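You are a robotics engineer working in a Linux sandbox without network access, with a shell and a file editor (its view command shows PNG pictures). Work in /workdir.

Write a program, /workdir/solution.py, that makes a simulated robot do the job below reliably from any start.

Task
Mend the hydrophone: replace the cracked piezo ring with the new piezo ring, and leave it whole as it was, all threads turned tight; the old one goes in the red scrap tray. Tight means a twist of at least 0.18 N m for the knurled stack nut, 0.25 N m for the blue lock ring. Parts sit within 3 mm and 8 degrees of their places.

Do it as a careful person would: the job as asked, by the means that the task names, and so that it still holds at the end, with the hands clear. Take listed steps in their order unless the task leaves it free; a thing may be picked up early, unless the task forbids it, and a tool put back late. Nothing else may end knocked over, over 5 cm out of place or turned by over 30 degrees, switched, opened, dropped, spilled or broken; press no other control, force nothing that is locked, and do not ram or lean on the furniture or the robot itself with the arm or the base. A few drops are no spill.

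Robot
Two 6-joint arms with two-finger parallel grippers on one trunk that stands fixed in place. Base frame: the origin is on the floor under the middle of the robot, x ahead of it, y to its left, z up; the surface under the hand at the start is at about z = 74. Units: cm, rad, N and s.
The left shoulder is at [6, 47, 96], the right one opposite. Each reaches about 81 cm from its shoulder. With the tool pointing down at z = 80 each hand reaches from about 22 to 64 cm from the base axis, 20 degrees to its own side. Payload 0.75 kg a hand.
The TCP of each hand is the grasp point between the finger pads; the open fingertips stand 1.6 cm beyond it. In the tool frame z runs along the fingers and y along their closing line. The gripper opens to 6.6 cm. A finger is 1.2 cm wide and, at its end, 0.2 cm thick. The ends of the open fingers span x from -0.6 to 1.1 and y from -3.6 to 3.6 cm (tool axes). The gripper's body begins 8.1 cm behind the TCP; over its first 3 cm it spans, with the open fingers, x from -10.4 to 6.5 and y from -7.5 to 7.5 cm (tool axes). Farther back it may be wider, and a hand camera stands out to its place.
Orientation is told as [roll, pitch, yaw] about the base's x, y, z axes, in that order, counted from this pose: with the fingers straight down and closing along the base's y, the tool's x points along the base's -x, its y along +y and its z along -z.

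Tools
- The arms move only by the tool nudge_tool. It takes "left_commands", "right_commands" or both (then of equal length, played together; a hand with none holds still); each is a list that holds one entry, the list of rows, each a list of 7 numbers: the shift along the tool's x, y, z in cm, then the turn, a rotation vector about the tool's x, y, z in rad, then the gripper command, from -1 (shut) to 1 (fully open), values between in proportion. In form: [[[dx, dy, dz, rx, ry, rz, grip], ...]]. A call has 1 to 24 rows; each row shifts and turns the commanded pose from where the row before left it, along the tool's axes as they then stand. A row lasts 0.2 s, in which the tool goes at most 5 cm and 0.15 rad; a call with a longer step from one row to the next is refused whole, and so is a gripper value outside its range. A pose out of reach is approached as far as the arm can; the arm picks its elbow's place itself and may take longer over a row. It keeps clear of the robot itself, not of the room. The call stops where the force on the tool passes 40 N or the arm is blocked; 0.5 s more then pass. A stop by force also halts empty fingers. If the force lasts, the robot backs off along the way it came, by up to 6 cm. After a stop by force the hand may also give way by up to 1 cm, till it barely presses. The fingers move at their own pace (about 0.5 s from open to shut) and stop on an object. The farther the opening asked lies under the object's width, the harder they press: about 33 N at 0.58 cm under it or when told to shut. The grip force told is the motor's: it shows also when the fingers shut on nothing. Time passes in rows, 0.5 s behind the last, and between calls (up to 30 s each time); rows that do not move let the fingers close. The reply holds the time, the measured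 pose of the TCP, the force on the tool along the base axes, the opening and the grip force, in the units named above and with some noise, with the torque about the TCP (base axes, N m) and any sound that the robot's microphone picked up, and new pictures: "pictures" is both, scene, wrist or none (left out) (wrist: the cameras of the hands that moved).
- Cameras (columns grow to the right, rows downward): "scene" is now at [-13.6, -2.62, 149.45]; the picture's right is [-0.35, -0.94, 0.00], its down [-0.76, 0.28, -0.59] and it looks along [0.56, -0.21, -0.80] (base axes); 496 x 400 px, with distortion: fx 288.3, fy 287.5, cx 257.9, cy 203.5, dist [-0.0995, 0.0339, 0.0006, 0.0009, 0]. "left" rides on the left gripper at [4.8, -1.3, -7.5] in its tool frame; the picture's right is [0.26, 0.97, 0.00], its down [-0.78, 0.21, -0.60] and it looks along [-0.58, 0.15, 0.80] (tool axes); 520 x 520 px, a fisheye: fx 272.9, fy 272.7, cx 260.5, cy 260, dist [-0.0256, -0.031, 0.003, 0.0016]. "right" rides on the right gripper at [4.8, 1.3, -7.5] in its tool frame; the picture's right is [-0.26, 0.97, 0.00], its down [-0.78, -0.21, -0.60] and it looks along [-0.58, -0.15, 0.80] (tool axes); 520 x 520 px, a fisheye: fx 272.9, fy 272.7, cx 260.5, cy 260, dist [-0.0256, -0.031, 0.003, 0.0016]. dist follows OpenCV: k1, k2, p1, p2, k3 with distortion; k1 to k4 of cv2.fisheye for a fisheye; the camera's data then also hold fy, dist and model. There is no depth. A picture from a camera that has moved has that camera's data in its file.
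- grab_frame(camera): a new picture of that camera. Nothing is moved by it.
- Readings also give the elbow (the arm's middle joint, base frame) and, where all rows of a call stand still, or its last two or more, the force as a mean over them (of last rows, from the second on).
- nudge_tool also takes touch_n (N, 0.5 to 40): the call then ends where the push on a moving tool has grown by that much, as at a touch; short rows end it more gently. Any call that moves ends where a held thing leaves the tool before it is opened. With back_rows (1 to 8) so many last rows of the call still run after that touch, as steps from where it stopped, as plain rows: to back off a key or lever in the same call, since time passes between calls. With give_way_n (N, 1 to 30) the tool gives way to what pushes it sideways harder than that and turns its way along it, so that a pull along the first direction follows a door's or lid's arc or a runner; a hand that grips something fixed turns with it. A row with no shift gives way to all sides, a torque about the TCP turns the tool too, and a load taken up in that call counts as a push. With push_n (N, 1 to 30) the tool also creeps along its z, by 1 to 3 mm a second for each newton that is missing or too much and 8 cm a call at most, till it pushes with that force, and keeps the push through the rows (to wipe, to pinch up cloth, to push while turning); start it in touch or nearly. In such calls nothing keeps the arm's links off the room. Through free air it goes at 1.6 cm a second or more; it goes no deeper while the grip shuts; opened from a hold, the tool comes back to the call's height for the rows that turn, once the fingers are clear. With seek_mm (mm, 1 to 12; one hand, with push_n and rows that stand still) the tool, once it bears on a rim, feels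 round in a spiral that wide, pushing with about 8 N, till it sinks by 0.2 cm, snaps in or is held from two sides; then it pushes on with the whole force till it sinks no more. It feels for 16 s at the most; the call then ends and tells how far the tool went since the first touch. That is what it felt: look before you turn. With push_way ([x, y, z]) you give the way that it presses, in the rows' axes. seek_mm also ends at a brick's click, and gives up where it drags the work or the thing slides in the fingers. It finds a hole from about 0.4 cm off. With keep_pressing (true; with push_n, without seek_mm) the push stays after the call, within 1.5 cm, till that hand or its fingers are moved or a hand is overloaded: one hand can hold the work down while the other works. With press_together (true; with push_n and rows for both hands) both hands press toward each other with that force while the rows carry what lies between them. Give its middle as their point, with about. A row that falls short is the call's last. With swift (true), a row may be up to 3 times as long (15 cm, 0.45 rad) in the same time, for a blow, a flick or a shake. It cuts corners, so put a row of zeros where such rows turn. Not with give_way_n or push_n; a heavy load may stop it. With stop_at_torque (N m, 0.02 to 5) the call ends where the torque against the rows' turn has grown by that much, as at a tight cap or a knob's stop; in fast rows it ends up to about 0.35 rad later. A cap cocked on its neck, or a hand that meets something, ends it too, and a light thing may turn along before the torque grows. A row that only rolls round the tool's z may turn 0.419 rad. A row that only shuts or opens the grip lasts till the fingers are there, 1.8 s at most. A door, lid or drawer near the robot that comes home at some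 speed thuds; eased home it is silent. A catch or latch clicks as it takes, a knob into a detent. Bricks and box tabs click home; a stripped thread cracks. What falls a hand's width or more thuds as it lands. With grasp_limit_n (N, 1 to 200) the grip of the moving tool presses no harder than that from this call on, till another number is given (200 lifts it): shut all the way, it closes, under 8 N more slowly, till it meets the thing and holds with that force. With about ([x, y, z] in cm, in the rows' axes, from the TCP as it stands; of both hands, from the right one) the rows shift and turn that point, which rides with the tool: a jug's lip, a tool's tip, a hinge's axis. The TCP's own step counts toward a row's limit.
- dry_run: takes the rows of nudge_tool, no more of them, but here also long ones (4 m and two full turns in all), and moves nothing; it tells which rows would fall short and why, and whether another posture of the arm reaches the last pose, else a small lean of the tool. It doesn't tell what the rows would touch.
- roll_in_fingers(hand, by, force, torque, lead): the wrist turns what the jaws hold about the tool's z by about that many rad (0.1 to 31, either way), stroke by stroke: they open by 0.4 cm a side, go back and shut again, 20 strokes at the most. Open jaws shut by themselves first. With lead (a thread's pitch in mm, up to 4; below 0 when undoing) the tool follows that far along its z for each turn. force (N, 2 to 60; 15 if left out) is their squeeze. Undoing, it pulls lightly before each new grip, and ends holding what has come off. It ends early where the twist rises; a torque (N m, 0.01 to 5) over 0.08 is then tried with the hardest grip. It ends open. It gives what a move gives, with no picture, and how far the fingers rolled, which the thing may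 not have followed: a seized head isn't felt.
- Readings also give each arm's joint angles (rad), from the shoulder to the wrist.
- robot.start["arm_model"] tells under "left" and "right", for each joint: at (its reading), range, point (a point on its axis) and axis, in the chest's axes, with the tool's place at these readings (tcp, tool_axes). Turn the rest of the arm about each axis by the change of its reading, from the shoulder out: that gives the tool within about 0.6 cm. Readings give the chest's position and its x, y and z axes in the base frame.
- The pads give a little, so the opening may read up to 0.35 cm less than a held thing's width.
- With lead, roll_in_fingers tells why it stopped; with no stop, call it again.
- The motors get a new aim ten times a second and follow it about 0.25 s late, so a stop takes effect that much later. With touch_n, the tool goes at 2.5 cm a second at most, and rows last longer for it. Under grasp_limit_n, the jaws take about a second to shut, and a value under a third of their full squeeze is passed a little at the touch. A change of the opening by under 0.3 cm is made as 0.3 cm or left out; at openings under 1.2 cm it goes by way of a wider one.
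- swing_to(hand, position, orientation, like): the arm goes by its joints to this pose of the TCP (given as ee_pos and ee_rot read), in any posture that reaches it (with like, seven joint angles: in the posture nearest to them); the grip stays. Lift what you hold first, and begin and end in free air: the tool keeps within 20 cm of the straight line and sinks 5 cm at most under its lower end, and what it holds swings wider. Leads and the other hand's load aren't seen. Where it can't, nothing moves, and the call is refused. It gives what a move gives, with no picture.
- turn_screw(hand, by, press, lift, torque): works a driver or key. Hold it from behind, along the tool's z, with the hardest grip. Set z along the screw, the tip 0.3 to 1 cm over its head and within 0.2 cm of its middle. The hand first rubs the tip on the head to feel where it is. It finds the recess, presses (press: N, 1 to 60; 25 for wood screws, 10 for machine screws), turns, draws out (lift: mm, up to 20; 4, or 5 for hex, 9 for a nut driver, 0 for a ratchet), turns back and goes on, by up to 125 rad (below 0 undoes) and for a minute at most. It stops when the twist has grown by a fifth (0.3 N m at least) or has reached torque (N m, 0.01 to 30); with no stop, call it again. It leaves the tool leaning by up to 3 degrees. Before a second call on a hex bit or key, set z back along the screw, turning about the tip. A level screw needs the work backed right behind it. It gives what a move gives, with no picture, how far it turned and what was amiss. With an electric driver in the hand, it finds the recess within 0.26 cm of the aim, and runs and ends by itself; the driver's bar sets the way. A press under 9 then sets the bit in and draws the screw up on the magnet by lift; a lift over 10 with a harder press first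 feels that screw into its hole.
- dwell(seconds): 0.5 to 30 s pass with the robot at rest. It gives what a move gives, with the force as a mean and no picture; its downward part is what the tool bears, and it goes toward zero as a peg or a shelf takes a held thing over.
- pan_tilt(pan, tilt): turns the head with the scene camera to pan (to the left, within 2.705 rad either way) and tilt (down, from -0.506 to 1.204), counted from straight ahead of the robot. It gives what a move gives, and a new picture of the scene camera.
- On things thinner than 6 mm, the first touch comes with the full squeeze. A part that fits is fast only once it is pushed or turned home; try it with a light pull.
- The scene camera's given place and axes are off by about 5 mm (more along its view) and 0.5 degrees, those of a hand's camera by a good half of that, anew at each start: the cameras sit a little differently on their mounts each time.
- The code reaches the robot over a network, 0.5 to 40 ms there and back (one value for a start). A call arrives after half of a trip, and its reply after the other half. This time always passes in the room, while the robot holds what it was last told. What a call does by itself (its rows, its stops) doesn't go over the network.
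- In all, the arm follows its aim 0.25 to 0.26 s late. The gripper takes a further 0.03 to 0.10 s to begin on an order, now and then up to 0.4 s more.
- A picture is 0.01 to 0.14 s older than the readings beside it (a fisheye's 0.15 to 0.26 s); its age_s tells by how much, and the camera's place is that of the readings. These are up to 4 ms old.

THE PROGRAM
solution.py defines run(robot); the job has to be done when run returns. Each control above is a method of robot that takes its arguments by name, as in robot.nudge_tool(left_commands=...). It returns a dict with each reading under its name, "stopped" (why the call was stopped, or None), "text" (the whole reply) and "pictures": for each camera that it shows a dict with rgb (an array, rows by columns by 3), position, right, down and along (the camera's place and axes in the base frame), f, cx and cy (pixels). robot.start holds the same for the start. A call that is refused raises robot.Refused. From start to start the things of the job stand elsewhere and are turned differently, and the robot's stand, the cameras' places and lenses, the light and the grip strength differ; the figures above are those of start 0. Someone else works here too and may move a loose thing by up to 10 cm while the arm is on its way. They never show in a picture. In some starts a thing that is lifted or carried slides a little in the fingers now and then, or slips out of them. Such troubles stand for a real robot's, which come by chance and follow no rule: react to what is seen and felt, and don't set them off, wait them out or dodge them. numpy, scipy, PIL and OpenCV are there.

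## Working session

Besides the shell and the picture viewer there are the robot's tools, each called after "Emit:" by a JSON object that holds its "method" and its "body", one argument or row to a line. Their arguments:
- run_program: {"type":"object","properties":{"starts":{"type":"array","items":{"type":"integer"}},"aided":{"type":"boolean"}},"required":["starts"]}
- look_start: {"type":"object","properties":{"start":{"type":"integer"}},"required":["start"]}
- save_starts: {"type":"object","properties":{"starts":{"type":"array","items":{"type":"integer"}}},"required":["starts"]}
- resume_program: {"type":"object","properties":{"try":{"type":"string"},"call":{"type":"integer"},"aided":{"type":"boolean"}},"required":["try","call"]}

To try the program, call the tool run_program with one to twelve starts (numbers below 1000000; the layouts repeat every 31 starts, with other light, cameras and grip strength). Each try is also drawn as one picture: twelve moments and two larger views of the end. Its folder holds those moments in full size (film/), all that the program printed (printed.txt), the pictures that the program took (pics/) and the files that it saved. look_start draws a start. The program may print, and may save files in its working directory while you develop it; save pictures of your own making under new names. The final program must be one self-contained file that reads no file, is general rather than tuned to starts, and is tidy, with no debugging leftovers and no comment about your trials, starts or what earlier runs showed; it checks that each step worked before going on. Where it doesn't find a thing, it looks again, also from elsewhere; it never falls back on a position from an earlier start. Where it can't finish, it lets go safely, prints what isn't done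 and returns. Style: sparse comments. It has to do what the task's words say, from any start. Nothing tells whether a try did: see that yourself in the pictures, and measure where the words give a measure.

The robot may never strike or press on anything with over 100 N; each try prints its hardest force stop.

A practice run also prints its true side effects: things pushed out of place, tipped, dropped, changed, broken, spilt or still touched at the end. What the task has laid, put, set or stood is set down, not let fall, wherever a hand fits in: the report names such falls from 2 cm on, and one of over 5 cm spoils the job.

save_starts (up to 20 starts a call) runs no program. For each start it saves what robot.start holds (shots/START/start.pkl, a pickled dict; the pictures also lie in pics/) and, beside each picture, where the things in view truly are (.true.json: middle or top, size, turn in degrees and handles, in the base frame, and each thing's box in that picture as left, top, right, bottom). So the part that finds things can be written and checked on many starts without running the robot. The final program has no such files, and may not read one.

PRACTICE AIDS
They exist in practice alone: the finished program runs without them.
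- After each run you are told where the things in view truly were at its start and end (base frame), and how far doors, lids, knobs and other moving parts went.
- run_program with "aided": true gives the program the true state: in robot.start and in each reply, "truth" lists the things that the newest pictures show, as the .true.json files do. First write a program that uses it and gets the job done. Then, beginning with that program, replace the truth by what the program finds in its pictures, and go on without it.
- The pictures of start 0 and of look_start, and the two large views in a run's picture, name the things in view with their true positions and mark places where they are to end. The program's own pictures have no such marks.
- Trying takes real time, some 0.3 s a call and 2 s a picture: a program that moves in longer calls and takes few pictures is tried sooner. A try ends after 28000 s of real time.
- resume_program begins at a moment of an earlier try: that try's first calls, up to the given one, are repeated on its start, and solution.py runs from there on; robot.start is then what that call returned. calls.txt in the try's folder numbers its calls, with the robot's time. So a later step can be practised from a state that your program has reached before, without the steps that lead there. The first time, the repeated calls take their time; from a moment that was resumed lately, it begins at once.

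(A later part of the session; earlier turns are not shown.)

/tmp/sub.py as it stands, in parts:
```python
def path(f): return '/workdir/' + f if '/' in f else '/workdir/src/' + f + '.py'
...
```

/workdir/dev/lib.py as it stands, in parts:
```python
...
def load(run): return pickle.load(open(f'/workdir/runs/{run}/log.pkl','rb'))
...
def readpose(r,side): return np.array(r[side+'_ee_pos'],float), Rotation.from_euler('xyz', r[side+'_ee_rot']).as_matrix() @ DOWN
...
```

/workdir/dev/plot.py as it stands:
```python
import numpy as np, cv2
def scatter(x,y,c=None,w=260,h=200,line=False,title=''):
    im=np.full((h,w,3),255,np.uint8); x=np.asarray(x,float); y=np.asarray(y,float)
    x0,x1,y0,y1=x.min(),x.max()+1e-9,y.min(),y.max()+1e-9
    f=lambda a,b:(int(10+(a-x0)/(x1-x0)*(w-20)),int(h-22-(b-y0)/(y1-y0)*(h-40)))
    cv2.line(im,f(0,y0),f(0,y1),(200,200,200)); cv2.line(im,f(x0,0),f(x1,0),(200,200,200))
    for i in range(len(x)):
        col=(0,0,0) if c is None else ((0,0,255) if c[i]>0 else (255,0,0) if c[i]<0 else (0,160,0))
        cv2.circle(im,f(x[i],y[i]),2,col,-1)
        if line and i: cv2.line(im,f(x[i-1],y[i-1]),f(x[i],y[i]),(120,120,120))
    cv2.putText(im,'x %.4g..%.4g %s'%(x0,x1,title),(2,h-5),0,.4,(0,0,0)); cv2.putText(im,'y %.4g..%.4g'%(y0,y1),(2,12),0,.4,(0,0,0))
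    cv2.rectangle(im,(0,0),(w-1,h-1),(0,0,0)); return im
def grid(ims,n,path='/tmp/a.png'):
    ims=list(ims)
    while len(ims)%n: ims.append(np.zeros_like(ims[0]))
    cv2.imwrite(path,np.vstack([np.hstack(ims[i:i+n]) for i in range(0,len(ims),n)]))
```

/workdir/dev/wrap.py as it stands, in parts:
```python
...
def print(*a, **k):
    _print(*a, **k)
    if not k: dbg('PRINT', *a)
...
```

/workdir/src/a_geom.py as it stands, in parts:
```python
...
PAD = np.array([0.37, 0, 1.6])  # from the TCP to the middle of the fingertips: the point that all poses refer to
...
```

View /workdir/runs/043_start64/film.png

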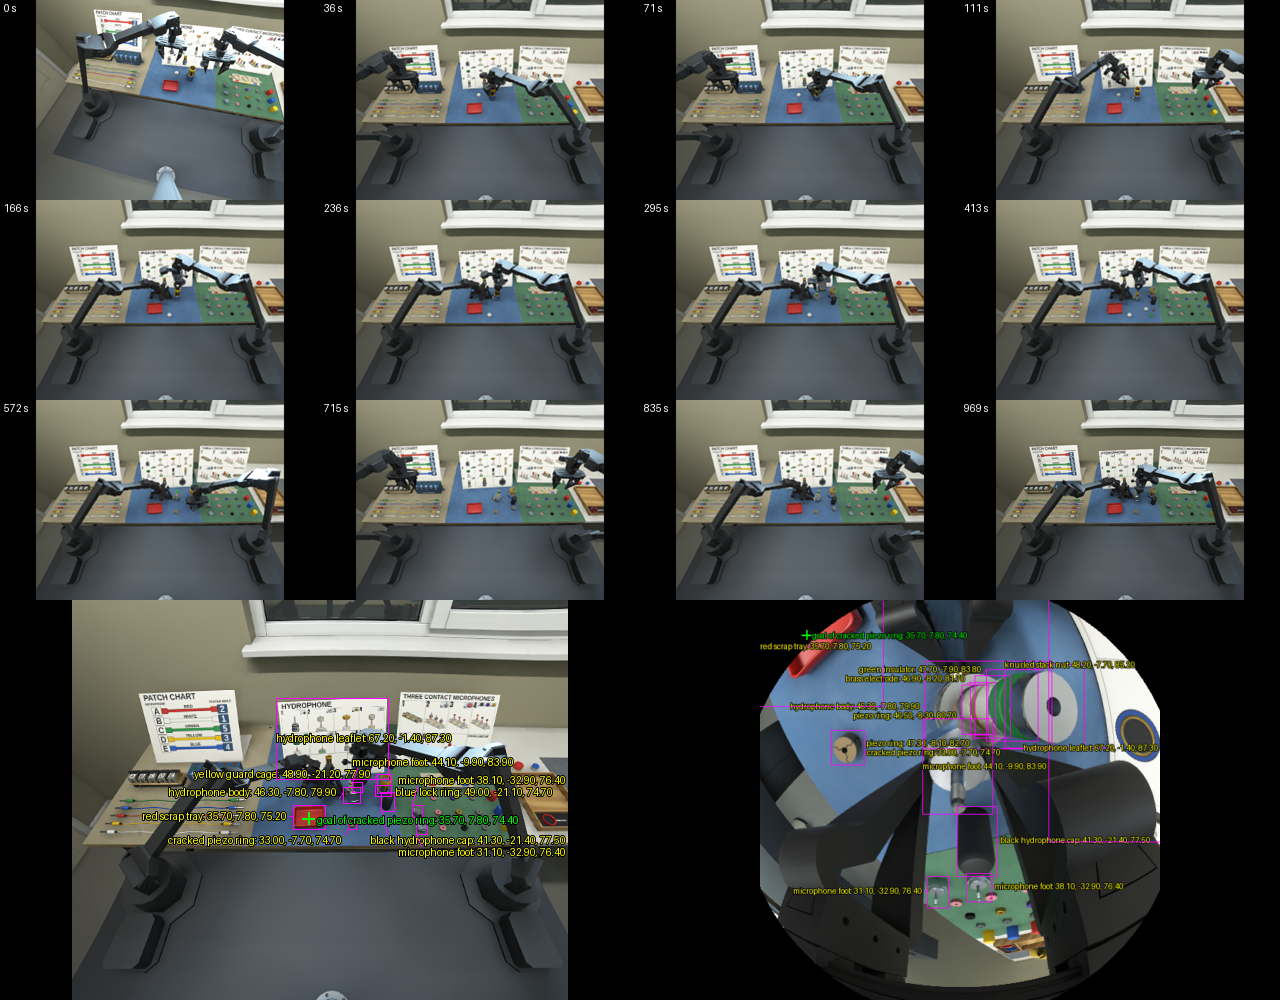

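```bash
cd /workdir; sed -n '/on3 done/,$p' runs/043_start64/dbg.txt | cut -c1-200 | head -130
```

```text
== on3 done #317 t=564 real 1735 calls 1693 body [45.1, -8.3, 79.5] y-2 t0
     fit #319 h0.9 [ 34.48 -20.87  73.87] tilt [ 0.1 -0. ] s 0.85
     fit #319 h7.8 [ 47.99 -20.9   74.17] tilt [1.4 0.3] s 0.60
     fit #319 h7.0 [ 40.76 -21.03  73.96] tilt [-0.2 -0.1] s 0.64
     settle #320 True [-0.09  0.19  0.02] bias [-0.01 -0.26  0.08]
     settle #321 True [-0.08  0.04  0.03] bias [ 0.02 -0.27  0.07]
   grip #322 r [ 34.36 -20.82  74.38] yaw 5 F [-1.6, -0.9, 0.6] T [-0.03, -0.01, -0.04] w 2.45
     fit #324 h0.9 [41.45 -9.35 86.73] tilt [3.8 0.2] s 0.74
     fit #324 h4.8 [44.62 -8.69 73.99] tilt [0.1 0. ] s 0.69
   lined up stack nut [44.63 -8.68 84.9 ] hang [-0.13 -0.02  0.38] tilt [0. 0. 0.] nut [41.9, -9.7, 86.9] y125 t1
     settle #329 False [-0.03 -0.08 -0.12] bias [0.07 0.01 0.45]
     WIGGLE #330 off [-0.07 -0.02 -0.11] F [9.6, 8.4, 0.4] nut [45.1, -9.0, 85.1] y123 t0  y-2 t0
     turn #331 u 6.00 yaw -1.73 False [44.61 -8.59 84.99] Tz 0.1 Fz 1.1 2.43 nut [45.1, -9.0, 85.1] y-164 t0 [45.2, -8.2, 79.5] y-2 t0
     shift #332 to [44.61 -8.59 86.09] off [-0.2  -0.26 -0.5 ] F [-9.3, -8.1, -14.2] nut [45.0, -9.2, 85.6] y-165 t1  y-2 t1
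     comes_up 1.1 True
     shift #333 to [44.68 -8.55 86.28] off [-0.12 -0.21 -0.76] F [-9.2, -10.3, -7.0] nut [45.1, -9.1, 85.6] y-165 t1  y-2 t1
   !! #334 stopped in row 13 (right hand): the force on the tool passed its limit at 40 N (the readings are from after the stop) None
PRINT Trying again: the right hand was stopped at [43.  -9.8 85.5]: stopped in row 13 (right hand): the force on the tool passed its limit at 40 N (the readings are from after the stop); the commanded
     shift #335 to [43.05 -9.75 89.39] off [-0.26 -0.33 -2.  ] F [-2.9, -2.3, -20.4] nut [43.4, -10.3, 87.0] y-23 t5  y-3 t6
   !! #336 stopped in row 3 (right hand): the held thing left the tool None
PRINT Trying again: the right hand lost its load at [ 43.  -10.1  89.4].
     settle #340 True [-0.04 -0.02 -0.23] bias [0.01 0.01 0.08]
     settle #341 True [ 0.06  0.08 -0.03] bias [-0.01 -0.02  0.09]
   GRIP FAILED #342 r [44.68 -8.62 84.61] yaw 88 F [-3.7, -1.5, -0.3] T [0.1, -0.04, -0.01] w 0.0
   strays [69.   18.25 74.  ] [ 44.75 -30.5   74.  ] [68.5   5.25 74.  ] [63.    4.75 74.  ]
   strays [24.25 -4.5  74.  ] [63.    4.75 74.  ] [68.25 17.5  74.  ] [63.25  2.5  74.  ]
     fit #346 h0.9 [24.25 -4.5  74.  ] tilt [0. 0.] s 0.00
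     fit #346 h0.9 [63.81  3.49 74.01] tilt [ 0.1 -0.3] s 0.43
     fit #346 h0.9 [69.07 17.44 75.  ] tilt [-0.  -0.1] s 0.45
     fit #346 h0.9 [64.86  3.85 71.21] tilt [ 0.  -0.3] s 0.47
     fit #346 h0.9 [60.14  1.89 72.59] tilt [ 0.2 -0.5] s 0.45
     fit #346 h0.9 [58.03  4.05 73.27] tilt [ 0.1 -0.1] s 0.36
     fit #346 h0.9 [ 57.75 -11.    74.  ] tilt [0. 0.] s 0.00
     fit #346 h0.9 [ 60.75 -23.5   74.  ] tilt [0. 0.] s 0.00
     fit #346 h0.9 [ 44.75 -30.5   74.  ] tilt [0. 0.] s 0.00
     fit #346 h0.9 [ 44.51 -32.28  75.37] tilt [-0.1 -0.3] s 0.62
     fit #346 h0.9 [ 62.7  -27.95  74.44] tilt [ 0.  -0.1] s 0.36
     fit #346 h0.9 [49.1  -8.68 74.  ] tilt [0. 0.] s 0.00
     fit #346 h0.9 [48.25 -6.06 74.  ] tilt [0. 0.] s 0.00
     fit #346 h0.9 [46.01 -4.43 74.  ] tilt [0. 0.] s 0.00
     fit #346 h0.9 [43.25 -4.43 74.  ] tilt [0. 0.] s 0.00
     fit #346 h0.9 [41.01 -6.06 74.  ] tilt [0. 0.] s 0.00
     fit #346 h0.9 [40.16 -8.68 74.  ] tilt [0. 0.] s 0.00
     fit #346 h0.9 [ 41.01 -11.31  74.  ] tilt [0. 0.] s 0.00
     fit #346 h0.9 [ 43.25 -12.93  74.  ] tilt [0. 0.] s 0.00
     fit #346 h0.9 [ 46.01 -12.93  74.  ] tilt [0. 0.] s 0.00
     fit #346 h0.9 [ 48.25 -11.31  74.  ] tilt [0. 0.] s 0.00
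     fit #346 h0.9 [24.25 -4.5  74.  ] tilt [0. 0.] s 0.00
     fit #346 h0.9 [63.    4.75 74.  ] tilt [0. 0.] s 0.00
     fit #346 h0.9 [68.25 17.5  74.  ] tilt [0. 0.] s 0.00
     fit #346 h0.9 [64.46  3.22 75.25] tilt SIDE -70 s 0.50
     fit #346 h0.9 [62.18  1.19 75.34] tilt SIDE 116 s 0.54
     fit #346 h0.9 [57.5  5.  74. ] tilt [0. 0.] s 0.00
     fit #346 h0.9 [ 57.75 -11.    74.  ] tilt [0. 0.] s 0.00
     fit #346 h0.9 [ 60.75 -23.5   74.  ] tilt [0. 0.] s 0.00
     fit #346 h0.9 [ 44.75 -30.5   74.  ] tilt [0. 0.] s 0.00
     fit #346 h0.9 [ 44.5  -33.25  74.  ] tilt [0. 0.] s 0.00
     fit #346 h0.9 [ 63.25 -28.25  74.  ] tilt [0. 0.] s 0.00
     fit #346 h0.9 [49.1  -8.68 74.  ] tilt [0. 0.] s 0.00
     fit #346 h0.9 [47.47 -4.8  75.27] tilt SIDE 138 s 0.67
     fit #346 h0.9 [47.29 -5.   75.27] tilt SIDE 138 s 0.65
     fit #346 h0.9 [43.25 -4.43 74.  ] tilt [0. 0.] s 0.00
     fit #346 h0.9 [41.01 -6.06 74.  ] tilt [0. 0.] s 0.00
     fit #346 h0.9 [40.16 -8.68 74.  ] tilt [0. 0.] s 0.00
     fit #346 h0.9 [ 41.01 -11.31  74.  ] tilt [0. 0.] s 0.00
     fit #346 h0.9 [ 43.25 -12.93  74.  ] tilt [0. 0.] s 0.00
     fit #346 h0.9 [ 46.01 -12.93  74.  ] tilt [0. 0.] s 0.00
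     fit #346 h0.9 [ 48.25 -11.31  74.  ] tilt [0. 0.] s 0.00
     fit #348 h0.9 [ 44.62 -32.61  74.87] tilt [-0.4  0.1] s 0.75
     fit #350 h0.9 [ 44.55 -32.68  75.48] tilt [ 0.  -0.5] s 0.68
     fit #352 h0.9 [ 44.55 -32.68  75.51] tilt [-0.2 -0.3] s 0.64
     fit #352 h7.8 [ 48.41 -21.17  74.11] tilt [0.1 0.7] s 0.65
     settle #355 True [ 0.06  0.19 -0.06] bias [-0.14 -0.53  0.09]
     settle #356 True [-0.16  0.07 -0.07] bias [-0.08 -0.56  0.12]
   grip #357 r [ 44.35 -32.63  75.81] yaw 89 F [-4.4, -1.2, -0.5] T [0.04, -0.12, 0.05] w 2.68
     fit #359 h0.9 [41.36 -9.29 87.12] tilt [-7.3 -1.5] s 0.49
     fit #359 h4.8 [43.65 -9.63 73.9 ] tilt [ 0. -0.] s 0.61
   lined up stack nut [43.67 -9.63 84.9 ] hang [0.03 0.02 0.29] tilt [-0.2  1.1  0. ] 
     settle #364 False [-0.05  0.56  1.78] bias [-0.08 -0.56  0.12]
     WIGGLE #366 off [-0.53  1.05  2.23] F [3.1, 6.2, 14.3]   y-2 t0
PRINT Trying again: the stack nut slipped while it was turned.
     shift #368 to [43.4  -9.62 88.61] off [-0.28 -0.38 -0.37] F [-0.1, 0.4, -5.1]   y-2 t0
     comes_up 1.3 True
     shift #369 to [ 43.13 -10.    89.3 ] off [-0.16 -0.29 -0.26] F [2.2, 2.0, -4.1]   y-2 t0
     fit #371 h1.4 [32.46 -6.84 73.44] tilt [-0.  -0.2] s 0.88
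     settle #374 True [ 0.11 -0.23 -0.06] bias [-0.1  -0.08  0.16]
     shift #375 to [ 34.78 -21.01  73.99] off [0.69 0.31 1.62] F [-10.2, -10.6, 30.9]   y-2 t0
   laid stack nut [ 35.44 -20.69  74.  ]
     shift #384 to [43.63 -3.45 79.01] off [-0.8  -0.91  0.56] F [7.5, -6.7, -4.3] None ] y0 t0
     fit #387 h4.8 [43.7  -9.26 74.  ] tilt [ 0.  -0.1] s 0.84
   gland 88 body [44.3, -8.9, 79.5] y0 t0
     settle #394 False [-0.18 -0.24  0.21] bias [0.07 0.05 0.  ]
     settle #397 False [-0.07 -0.2   0.35] bias [0.07 0.05 0.  ]
     settle #402 False [-0.04 -0.28  0.35] bias [0.07 0.05 0.  ]
     settle #405 True [-0.11 -0.17 -0.01] bias [ 0.79  0.91 -0.44]
   grip #406 l [44.02 -6.21 75.73] yaw 87 F [0.7, -1.5, -0.7] T [-0.06, 0.0, 0.05] w 1.15
     fit #409 h0.9 [ 35.48 -20.66  75.43] tilt [0.3 0. ] s 0.57
     fit #411 h0.9 [ 35.5  -20.68  75.52] tilt [-0.6  0.2] s 0.71
     fit #411 h7.0 [ 40.76 -21.04  73.93] tilt [-0.  -0.1] s 0.62
     settle #412 True [0.16 0.07 0.02] bias [-0.16 -0.11  0.16]
     settle #414 True [-0.01  0.07  0.03] bias [-0.33 -0.18  0.07]
   grip #415 r [ 35.48 -20.58  75.88] yaw -3 F [3.5, 3.5, 3.2] T [-0.11, 0.15, -0.05] w 2.68
     fit #417 h0.9 [40.29 -9.98 86.37] tilt [-0.1  1.5] s 0.59
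     fit #417 h4.8 [43.61 -9.21 74.02] tilt [0.1 0. ] s 0.77
   lined up stack nut [43.61 -9.21 84.9 ] hang [-0.02  0.02  0.36] tilt [0. 0. 0.] 
     settle #422 False [0.13 0.17 0.24] bias [-0.33 -0.18  0.07]
     WIGGLE #424 off [-1.1  -0.04 -1.19] F [7.8, 9.3, -3.2]  y-4 t15
PRINT Trying again: the stack nut slipped while it was turned.
     shift #426 to [41.85 -8.54 89.36] off [-0.24 -0.39 -0.41] F [0.4, -0.8, -4.7]  y-3 t11
     fit #428 h7.8 [ 48.12 -20.87  74.16] tilt [ 1.2 -0.1] s 0.68
     fit #428 h1.4 [32.5  -6.82 73.37] tilt [ 0.1 -0.3] s 0.89
     settle #429 True [-0.32 -0.1   0.15] bias [-0.33 -0.18  0.07]
     shift #430 to [ 34.73 -21.02  74.06] off [0.11 0.22 1.57] F [-11.7, -9.4, 33.0]   y-4 t9
   laid stack nut [ 34.86 -20.78  74.  ]
     shift #439 to [44.29 -3.19 79.73] off [-0.06 -0.14  0.15] F [7.6, -7.2, -4.3] None  y-4 t0
     fit #443 h4.8 [43.54 -9.26 73.97] tilt [-0.2 -0.1] s 0.80
   gland 84 body [44.2, -8.8, 79.5] y-4 t0
     settle #450 False [-0.13 -0.24  0.29] bias [ 0.79  0.91 -0.44]
     settle #453 False [ 0.07 -0.15  0.27] bias [ 0.79  0.91 -0.44]
     settle #454 True [-0.04 -0.05 -0.  ] bias [ 0.8   0.93 -0.43]
     settle #457 False [ 0.08 -0.49  0.72] bias [ 0.8   0.93 -0.43]
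     settle #462 False [ 0.04 -0.25  0.62] bias [ 0.8   0.93 -0.43]
     settle #464 True [-0.17 -0.09  0.  ] bias [ 0.89  1.02 -0.51]
   grip #465 l [44.06 -6.17 75.75] yaw 82 F [-2.6, 2.1, 0.6] T [-0.12, -0.16, 0.15] w 1.15
     fit #468 h0.9 [ 34.84 -20.77  75.43] tilt [-0.  0.] s 0.59
     fit #470 h0.9 [ 34.87 -20.78  75.47] tilt [-0.5  0.2] s 0.66
     fit #470 h7.8 [ 48.42 -20.88  74.04] tilt [0.4 0. ] s 0.55
     fit #470 h7.0 [ 40.77 -21.04  73.96] tilt [-0.3 -0. ] s 0.61
     fit #470 h1.4 [32.51 -6.84 73.64] tilt [-0.2 -0.5] s 0.80
     settle #471 True [-0.04  0.09  0.1 ] bias [-0.32 -0.22  0.04]
```

```bash
cd /workdir; sed -n '/off2 done/,$p' runs/043_start79/dbg.txt | cut -c1-200 | head -120
```

```text
== off2 done #235 t=421 real 1351 calls 1323 body [38.1, -14.6, 79.5] y-7 t0
     fit #237 h0.8 [ 37.58 -15.34  80.61] tilt [-0.8 -0.1] s 0.59
     settle #238 True [ 0.08 -0.04  0.03] bias [-0.16  0.22  0.42]
     settle #239 True [ 0.11 -0.17 -0.06] bias [-0.2   0.29  0.45]
   grip #240 r [ 37.6  -15.5   81.18] yaw 82 F [2.8, 3.3, 1.5] T [-0.1, 0.06, -0.01] w 2.69
     shift #241 to [ 37.6  -15.5   82.48] off [-0.   -0.05 -0.08] F [-0.3, -1.3, -4.3] electrode [38.1, -15.4, 82.5] y-7 t1  y-7 t0
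     comes_up 1.3 True
   !! #242 stopped in row 6 (right hand): the held thing left the tool None
PRINT Trying again: the right hand lost its load at [ 37.4 -15.4  86.3].
     settle #247 True [0.03 0.01 0.02] bias [-0.01 -0.   -0.01]
     settle #248 True [ 0.01 -0.09  0.03] bias [-0.01  0.03 -0.02]
   grip #249 r [ 37.53 -15.51  81.41] yaw 82 F [0.2, -0.9, 0.6] T [-0.02, 0.06, -0.05] w 2.66
     fit #253 h0.8 [ 37.63 -15.21  80.42] tilt [-0.6 -0.6] s 0.50
     settle #254 True [-0.1   0.09  0.05] bias [ 0.02 -0.   -0.03]
     settle #255 True [-0.01  0.08 -0.01] bias [ 0.03 -0.03 -0.03]
   grip #256 r [ 37.64 -15.12  80.74] yaw 82 F [2.3, 1.5, 0.8] T [-0.05, 0.04, -0.03] w 2.72
     shift #257 to [ 37.64 -15.12  82.04] off [-0.07 -0.02 -0.02] F [0.0, -0.2, -5.7] electrode [38.0, -15.4, 82.6] y-1 t0  y-7 t0
     comes_up 1.3 True
     shift #258 to [ 37.64 -15.11  86.23] off [-0.13 -0.02 -0.04] F [-0.1, -0.5, -4.8] electrode [38.0, -15.4, 86.7] y-1 t0  y-7 t0
     fit #260 h1.4 [ 38.44 -34.82  73.74] tilt [-0.7  0.6] s 0.82
     settle #261 True [-0.1  -0.05  0.01] bias [ 0.03 -0.03 -0.03]
     shift #262 to [ 31.1  -23.46  74.03] off [ 0.12 -0.02  0.66] F [-5.5, -7.6, 19.8]   y-7 t0
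   laid brass electrode [ 31.13 -23.52  74.  ]
== off1 done #265 t=462 real 1462 calls 1432 body [38.1, -14.6, 79.5] y-7 t0
     fit #267 h1.4 [ 37.45 -15.67  79.56] tilt [-0.4 -1. ] s 0.58
     settle #268 True [ 0.06 -0.09  0.07] bias [ 0.01  0.   -0.05]
     settle #269 True [-0.04 -0.1  -0.08] bias [ 0.02  0.04 -0.03]
   GRIP FAILED #270 r [ 37.48 -15.8   79.89] yaw 82 F [2.2, 1.4, 1.2] T [-0.01, 0.15, 0.04] w 0.56
PRINT Trying again: the lower piezo ring could not be gripped.
     shift #278 to [38.39 -8.79 78.93] off [-0.14 -0.04 -0.34] F [8.0, -9.0, -4.0] None  y-7 t0
     fit #281 h4.8 [ 37.44 -15.37  73.88] tilt [-0.2  0.2] s 0.85
   gland 84 body [38.1, -14.6, 79.5] y-7 t0
     settle #285 True [-0.07 -0.07 -0.07] bias [0.1  0.07 0.01]
     settle #286 True [-0.21 -0.03 -0.12] bias [0.18 0.08 0.05]
   grip #287 l [ 37.67 -11.97  75.63] yaw 84 F [-5.1, 5.1, 0.9] T [-0.1, -0.06, 0.13] w 1.15
     fit #290 h1.4 [ 37.36 -15.58  78.82] tilt [-0.4 -0.2] s 0.61
     settle #291 True [ 0.08 -0.01  0.06] bias [-0.01  0.04 -0.05]
     settle #292 True [-0.01 -0.05  0.02] bias [-0.    0.06 -0.05]
   GRIP FAILED #293 r [ 37.35 -15.8   79.98] yaw 84 F [1.1, -0.7, -0.1] T [0.03, -0.23, -0.01] w 0.56
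PRINT Trying again: the lower piezo ring could not be gripped.
     shift #301 to [38.02 -8.76 78.76] off [ 0.02  0.11 -0.16] F [7.0, -7.8, -4.8] None  y-5 t0
     fit #304 h4.8 [ 37.34 -15.4   73.84] tilt [-0.1 -0.1] s 0.82
   gland 86 body [37.9, -14.6, 79.5] y-5 t0
     settle #307 True [-0.09  0.09 -0.03] bias [0.21 0.05 0.06]
     settle #308 True [-0.1  -0.03 -0.03] bias [0.24 0.06 0.07]
   grip #309 l [ 37.59 -12.03  75.73] yaw 86 F [-2.1, 2.6, 1.5] T [-0.06, 0.07, 0.08] w 1.15
     fit #312 h1.4 [ 37.3  -15.62  78.79] tilt [-0.8 -0.6] s 0.62
     settle #313 True [-0.17 -0.04 -0.08] bias [ 0.06  0.07 -0.03]
     settle #314 True [-0.04 -0.07 -0.08] bias [0.07 0.09 0.  ]
   GRIP FAILED #315 r [ 37.25 -15.96  79.92] yaw 86 F [1.3, -0.2, 0.2] T [0.03, -0.01, 0.05] w 0.56
PRINT Trying again: the lower piezo ring could not be gripped.
     shift #323 to [37.72 -8.86 78.98] off [ 0.1   0.05 -0.21] F [7.1, -7.7, -5.1] None  y-4 t0
     fit #326 h4.8 [ 37.23 -15.51  73.86] tilt [-0.1  0.1] s 0.84
   gland 88 body [37.8, -14.7, 79.5] y-4 t0
     settle #329 True [-0.1   0.05 -0.1 ] bias [0.28 0.05 0.11]
     settle #330 True [ 0.02  0.07 -0.1 ] bias [0.27 0.02 0.14]
   grip #331 l [ 37.46 -12.01  75.64] yaw 88 F [-4.5, 5.5, 0.8] T [-0.08, -0.04, 0.03] w 1.15
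     fit #334 h1.4 [ 37.25 -15.7   78.79] tilt [-1.  -0.8] s 0.62
     settle #335 True [-0.04  0.08 -0.01] bias [0.09 0.07 0.01]
     settle #336 True [-0.06  0.03 -0.03] bias [0.11 0.06 0.01]
   GRIP FAILED #337 r [ 37.24 -15.94  79.92] yaw 88 F [0.4, 0.0, 0.1] T [0.0, 0.08, 0.03] w 0.56
PRINT Trying again: the lower piezo ring could not be gripped.
     shift #345 to [37.46 -8.76 78.8 ] off [ 0.07  0.04 -0.1 ] F [6.6, -6.9, -5.3] None  y-3 t0
     fit #348 h4.8 [ 37.17 -15.53  73.79] tilt [-0.4  0.1] s 0.82
   gland 88 body [37.7, -14.7, 79.5] y-3 t0
     settle #351 True [-0.07 -0.05 -0.08] bias [0.29 0.04 0.17]
     settle #352 True [ 0.02 -0.09  0.06] bias [0.29 0.07 0.15]
   grip #353 l [ 37.33 -12.18  75.81] yaw 88 F [-4.8, 5.8, 1.3] T [-0.12, -0.02, 0.06] w 1.15
     fit #356 h1.4 [ 37.23 -15.73  78.77] tilt [-0.5 -1.2] s 0.61
     settle #357 True [ 0.12 -0.02  0.01] bias [0.07 0.06 0.01]
     settle #358 True [-0.06 -0.07 -0.04] bias [0.09 0.09 0.03]
   GRIP FAILED #359 r [ 37.19 -15.98  79.93] yaw 88 F [0.8, -0.7, -0.6] T [0.07, 0.03, 0.01] w 0.56
PRINT Trying again: the lower piezo ring could not be gripped.
     shift #367 to [37.44 -8.99 79.01] off [ 0.18  0.05 -0.18] F [6.3, -9.0, -4.5] None  y-2 t0
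     fit #370 h4.8 [ 37.12 -15.56  73.86] tilt [-0.3 -0. ] s 0.83
   gland 90 body [37.7, -14.8, 79.5] y-2 t0
     settle #373 True [-0.1   0.02 -0.09] bias [0.32 0.07 0.18]
     settle #374 True [ 0.05 -0.08  0.09] bias [0.31 0.09 0.15]
   grip #375 l [ 37.2  -12.22  75.85] yaw 90 F [-4.2, 5.3, 2.9] T [-0.03, -0.03, 0.09] w 1.15
     fit #378 h1.4 [ 37.18 -15.76  78.7 ] tilt [-0.2 -1.7] s 0.64
     settle #379 True [-0.04 -0.02  0.02] bias [0.1  0.09 0.02]
     settle #380 True [0.09 0.05 0.11] bias [ 0.07  0.08 -0.02]
   GRIP FAILED #381 r [ 37.14 -15.97  80.05] yaw 90 F [0.0, 0.4, 0.7] T [-0.07, 0.04, -0.04] w 0.56
Traceback (most recent call last):
  File "solution.py", line 2180, in steps
    f(job); checkpoint(job, name)
    ~^^^^^
  File "solution.py", line 2205, in <lambda>
    def off(i): return lambda j: (j.cracked is None or i >= j.parts.index(j.cracked)) and j.attempt(j.take_off, j.parts[i])
                                                                                          ~~~~~~~~~^^^^^^^^^^^^^^^^^^^^^^^^
  File "solution.py", line 2045, in attempt
    raise last
  File "solution.py", line 2042, in attempt
    return step(*arguments)
  File "solution.py", line 1819, in take_off
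    raise Trouble(f'the {part.name} could not be gripped')
<run_path>.Trouble: the lower piezo ring could not be gripped

PRINT tempt
    return step(*arguments)
  File "solution.py", line 1819, in take_off
    raise Trouble(f'the {part.name} could not be gripped')
<run_path>.Trouble: the lower piezo ring could not be gripped

== off1 done #382 t=670 real 1788 calls 1754 body [37.6, -14.9, 79.5] y0 t0
real 1788 s
Mon Dec 28 11:13:01 2026
```

```bash
cd /workdir; sed -n '/off4 done/,/off2 done/p' runs/043_start79/dbg.txt | cut -c1-200 | head -80; python3 - <<'E'
import sys; sys.path.insert(0,'dev')
from lib import *
L=load('043_start79')
for i in range(236,270):
    n,k,r=L[i]
    p,R=readpose(r,'right')
    print(i,(p+R@PAD).round(2),r['right_grip_width'],r.get('heard'),[(t['name'][:9],t['centre'],t['tilt']) for t in r.get('truth',[]) if 'centre' in t and ('elect' in t['name'] or 'cracked' in t['name'])])
E
```

```text
== off4 done #207 t=381 real 1214 calls 1188 body [38.0, -14.6, 79.5] y-7 t0
     fit #209 h1.0 [ 37.55 -15.36  82.97] tilt [ 0.8 -2.4] s 0.65
     settle #210 True [-0.05 -0.11 -0.2 ] bias [-0.11  0.2   0.33]
     settle #211 True [ 0.06 -0.01 -0.17] bias [-0.13  0.21  0.39]
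   grip #212 r [ 37.56 -15.43  83.27] yaw 82 F [3.2, 3.4, -0.7] T [-0.04, 0.02, -0.02] w 2.69
     shift #213 to [ 37.56 -15.43  84.57] off [-0.03 -0.01 -0.07] F [-0.6, -1.0, -4.3] insulator [38.0, -15.4, 84.8] y-7 t1  y-7 t0
     comes_up 1.3 True
     shift #214 to [ 37.53 -15.42  86.07] off [ 0.09 -0.08  0.01] F [0.5, -0.3, -3.6] insulator [38.1, -15.5, 86.4] y-8 t2  y-7 t0
     fit #216 h1.4 [ 38.18 -34.44  73.8 ] tilt [ 0.3 -0.1] s 0.78
     settle #217 True [-0.06 -0.21  0.11] bias [-0.13  0.21  0.39]
     shift #218 to [ 47.25 -30.97  73.87] off [0.21 0.09 0.42] F [-4.3, -3.2, 6.5] insulator [48.0, -30.8, 74.5] y8 t1  y-7 t0
   laid green insulator [ 47.46 -30.91  74.  ]
== off3 done #221 t=400 real 1284 calls 1256 body [38.0, -14.6, 79.5] y-7 t0
     fit #223 h1.4 [ 37.57 -15.38  81.54] tilt [-0.4 -0.3] s 0.71
     settle #224 True [-0.1   0.01 -0.04] bias [-0.09  0.2   0.41]
     settle #225 True [ 0.11 -0.02 -0.09] bias [-0.13  0.21  0.44]
   grip #226 r [ 37.61 -15.37  82.02] yaw 82 F [1.3, 2.7, -0.7] T [-0.07, 0.03, -0.02] w 2.74
     shift #227 to [ 37.61 -15.37  83.32] off [-0.05 -0.02 -0.06] F [0.3, 0.6, -3.6] piezo r [38.0, -15.4, 83.6] y-7 t1  y-7 t0
     comes_up 1.3 True
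     shift #228 to [ 37.54 -15.36  86.22] off [ 0.03 -0.02  0.02] F [-0.9, 0.1, -3.6] piezo r [38.0, -15.4, 86.6] y-7 t1  y-7 t0
     fit #230 h1.4 [ 38.25 -34.6   73.89] tilt [-0.4  0.6] s 0.80
     fit #230 h0.9 [ 37.35 -23.4   73.34] tilt [ 0. -0.] s 0.80
     settle #231 True [ 0.04 -0.04  0.08] bias [-0.13  0.21  0.44]
     shift #232 to [ 41.06 -29.72  74.02] off [ 0.14 -0.04  0.37] F [-2.2, -1.1, 8.2] piezo r [41.6, -29.7, 74.7] y-63 t0  y-7 t0
   laid upper piezo ring [ 41.14 -29.79  74.  ]
== off2 done #235 t=421 real 1351 calls 1323 body [38.1, -14.6, 79.5] y-7 t0
236 [ 37.81 -14.7   87.02] 4.42 None [('brass ele', [38.0, -15.4, 81.3], 0), ('cracked p', [38.0, -15.4, 80.2], 0)]
237 [ 37.8  -14.71  87.  ] 4.42 None [('brass ele', [38.0, -15.4, 81.3], 0), ('cracked p', [38.0, -15.4, 80.2], 0)]
238 [ 38.05 -14.86  82.01] 4.42 None [('brass ele', [38.0, -15.4, 81.3], 0), ('cracked p', [38.0, -15.4, 80.2], 0)]
239 [ 38.07 -15.    80.86] 4.42 None [('brass ele', [38.0, -15.4, 81.3], 0), ('cracked p', [38.0, -15.4, 80.2], 0)]
240 [ 38.04 -14.9   80.86] 2.69 None [('brass ele', [38.1, -15.3, 81.3], 0), ('cracked p', [38.0, -15.4, 80.2], 0)]
241 [ 38.05 -14.94  82.09] 2.69 None [('brass ele', [38.1, -15.4, 82.5], 1), ('cracked p', [38.0, -15.4, 80.2], 0)]
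242 [ 37.9  -14.78  86.  ] 0.0 None [('brass ele', [38.0, -15.4, 81.3], 0), ('cracked p', [38.0, -15.4, 80.2], 0)]
243 [ 37.86 -14.82  86.  ] 0.0 None [('brass ele', [38.0, -15.4, 81.3], 0), ('cracked p', [38.0, -15.4, 80.2], 0)]
244 [ 37.89 -14.7   85.97] 1.71 None [('brass ele', [38.0, -15.4, 81.3], 0), ('cracked p', [38.0, -15.4, 80.2], 0)]
245 [ 37.88 -14.77  88.82] 1.71 None [('brass ele', [38.0, -15.4, 81.3], 0), ('cracked p', [38.0, -15.4, 80.2], 0)]
246 [ 38.07 -14.89  87.64] 6.61 None [('brass ele', [38.0, -15.4, 81.3], 0), ('cracked p', [38.0, -15.4, 80.2], 0)]
247 [ 38.04 -14.83  85.9 ] 4.4 None [('brass ele', [38.0, -15.4, 81.3], 0), ('cracked p', [38.0, -15.4, 80.2], 0)]
248 [ 37.97 -14.93  81.09] 4.4 None [('brass ele', [38.0, -15.4, 81.3], 0), ('cracked p', [38.0, -15.4, 80.2], 0)]
249 [ 37.97 -14.93  81.09] 2.66 None [('brass ele', [38.0, -15.4, 81.3], 0), ('cracked p', [38.0, -15.4, 80.2], 0)]
250 [ 37.97 -14.93  81.09] 4.37 None [('brass ele', [38.0, -15.4, 81.3], 0), ('cracked p', [38.0, -15.4, 80.2], 0)]
251 [ 37.98 -14.87  88.8 ] 4.37 None [('brass ele', [38.0, -15.4, 81.3], 0), ('cracked p', [38.0, -15.4, 80.2], 0)]
252 [ 37.96 -14.88  87.  ] 4.37 None [('brass ele', [38.0, -15.4, 81.3], 0), ('cracked p', [38.0, -15.4, 80.2], 0)]
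253 [ 37.96 -14.89  86.98] 4.37 None [('brass ele', [38.0, -15.4, 81.3], 0), ('cracked p', [38.0, -15.4, 80.2], 0)]
254 [ 37.96 -14.54  81.54] 4.37 None [('brass ele', [38.0, -15.4, 81.3], 0), ('cracked p', [38.0, -15.4, 80.2], 0)]
255 [ 38.04 -14.55  80.43] 4.37 None [('brass ele', [38.0, -15.4, 81.3], 0), ('cracked p', [38.0, -15.4, 80.2], 0)]
256 [ 38.08 -14.53  80.42] 2.72 None [('brass ele', [38.1, -15.3, 81.3], 0), ('cracked p', [38.0, -15.4, 80.2], 0)]
257 [ 38.02 -14.55  81.7 ] 2.72 None [('brass ele', [38.0, -15.4, 82.6], 0), ('cracked p', [38.0, -15.4, 81.5], 0)]
258 [ 38.01 -14.55  85.87] 2.72 None [('brass ele', [38.0, -15.4, 86.7], 0), ('cracked p', [38.0, -15.4, 85.6], 0)]
259 [ 31.8  -23.13  88.83] 2.72 None [('brass ele', [31.5, -23.8, 89.6], 0), ('cracked p', [31.4, -23.8, 88.5], 0)]
260 [ 31.79 -23.14  88.83] 2.72 None [('brass ele', [31.5, -23.8, 89.6], 0), ('cracked p', [31.4, -23.8, 88.5], 0)]
261 [ 31.42 -22.96  75.58] 2.72 None [('brass ele', [31.2, -23.6, 76.4], 0), ('cracked p', [31.2, -23.6, 75.3], 0)]
262 [ 31.62 -22.92  74.42] 2.72 None [('brass ele', [31.3, -23.6, 75.8], 0), ('cracked p', [31.2, -23.6, 74.7], 0)]
263 [ 31.6  -22.92  74.43] 2.72 None [('brass ele', [31.3, -23.6, 75.8], 0), ('cracked p', [31.2, -23.6, 74.7], 0)]
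264 [ 31.68 -22.83  74.47] 4.42 None [('brass ele', [31.2, -23.6, 75.8], 0), ('cracked p', [31.1, -23.6, 74.7], 0)]
265 [ 31.74 -22.82  89.14] 4.42 None [('brass ele', [31.2, -23.6, 75.8], 0), ('cracked p', [31.1, -23.6, 74.7], 0)]
266 [ 38.16 -14.73  87.06] 4.42 None [('brass ele', [31.2, -23.6, 75.8], 0), ('cracked p', [31.1, -23.6, 74.7], 0)]
267 [ 38.15 -14.73  87.04] 4.42 None [('brass ele', [31.2, -23.6, 75.8], 0), ('cracked p', [31.1, -23.6, 74.7], 0)]
268 [ 37.96 -15.18  81.25] 4.42 None [('brass ele', [31.2, -23.6, 75.8], 0), ('cracked p', [31.1, -23.6, 74.7], 0)]
269 [ 37.83 -15.2   79.55] 4.42 None [('brass ele', [31.2, -23.6, 75.8], 0), ('cracked p', [31.1, -23.6, 74.7], 0)]
```

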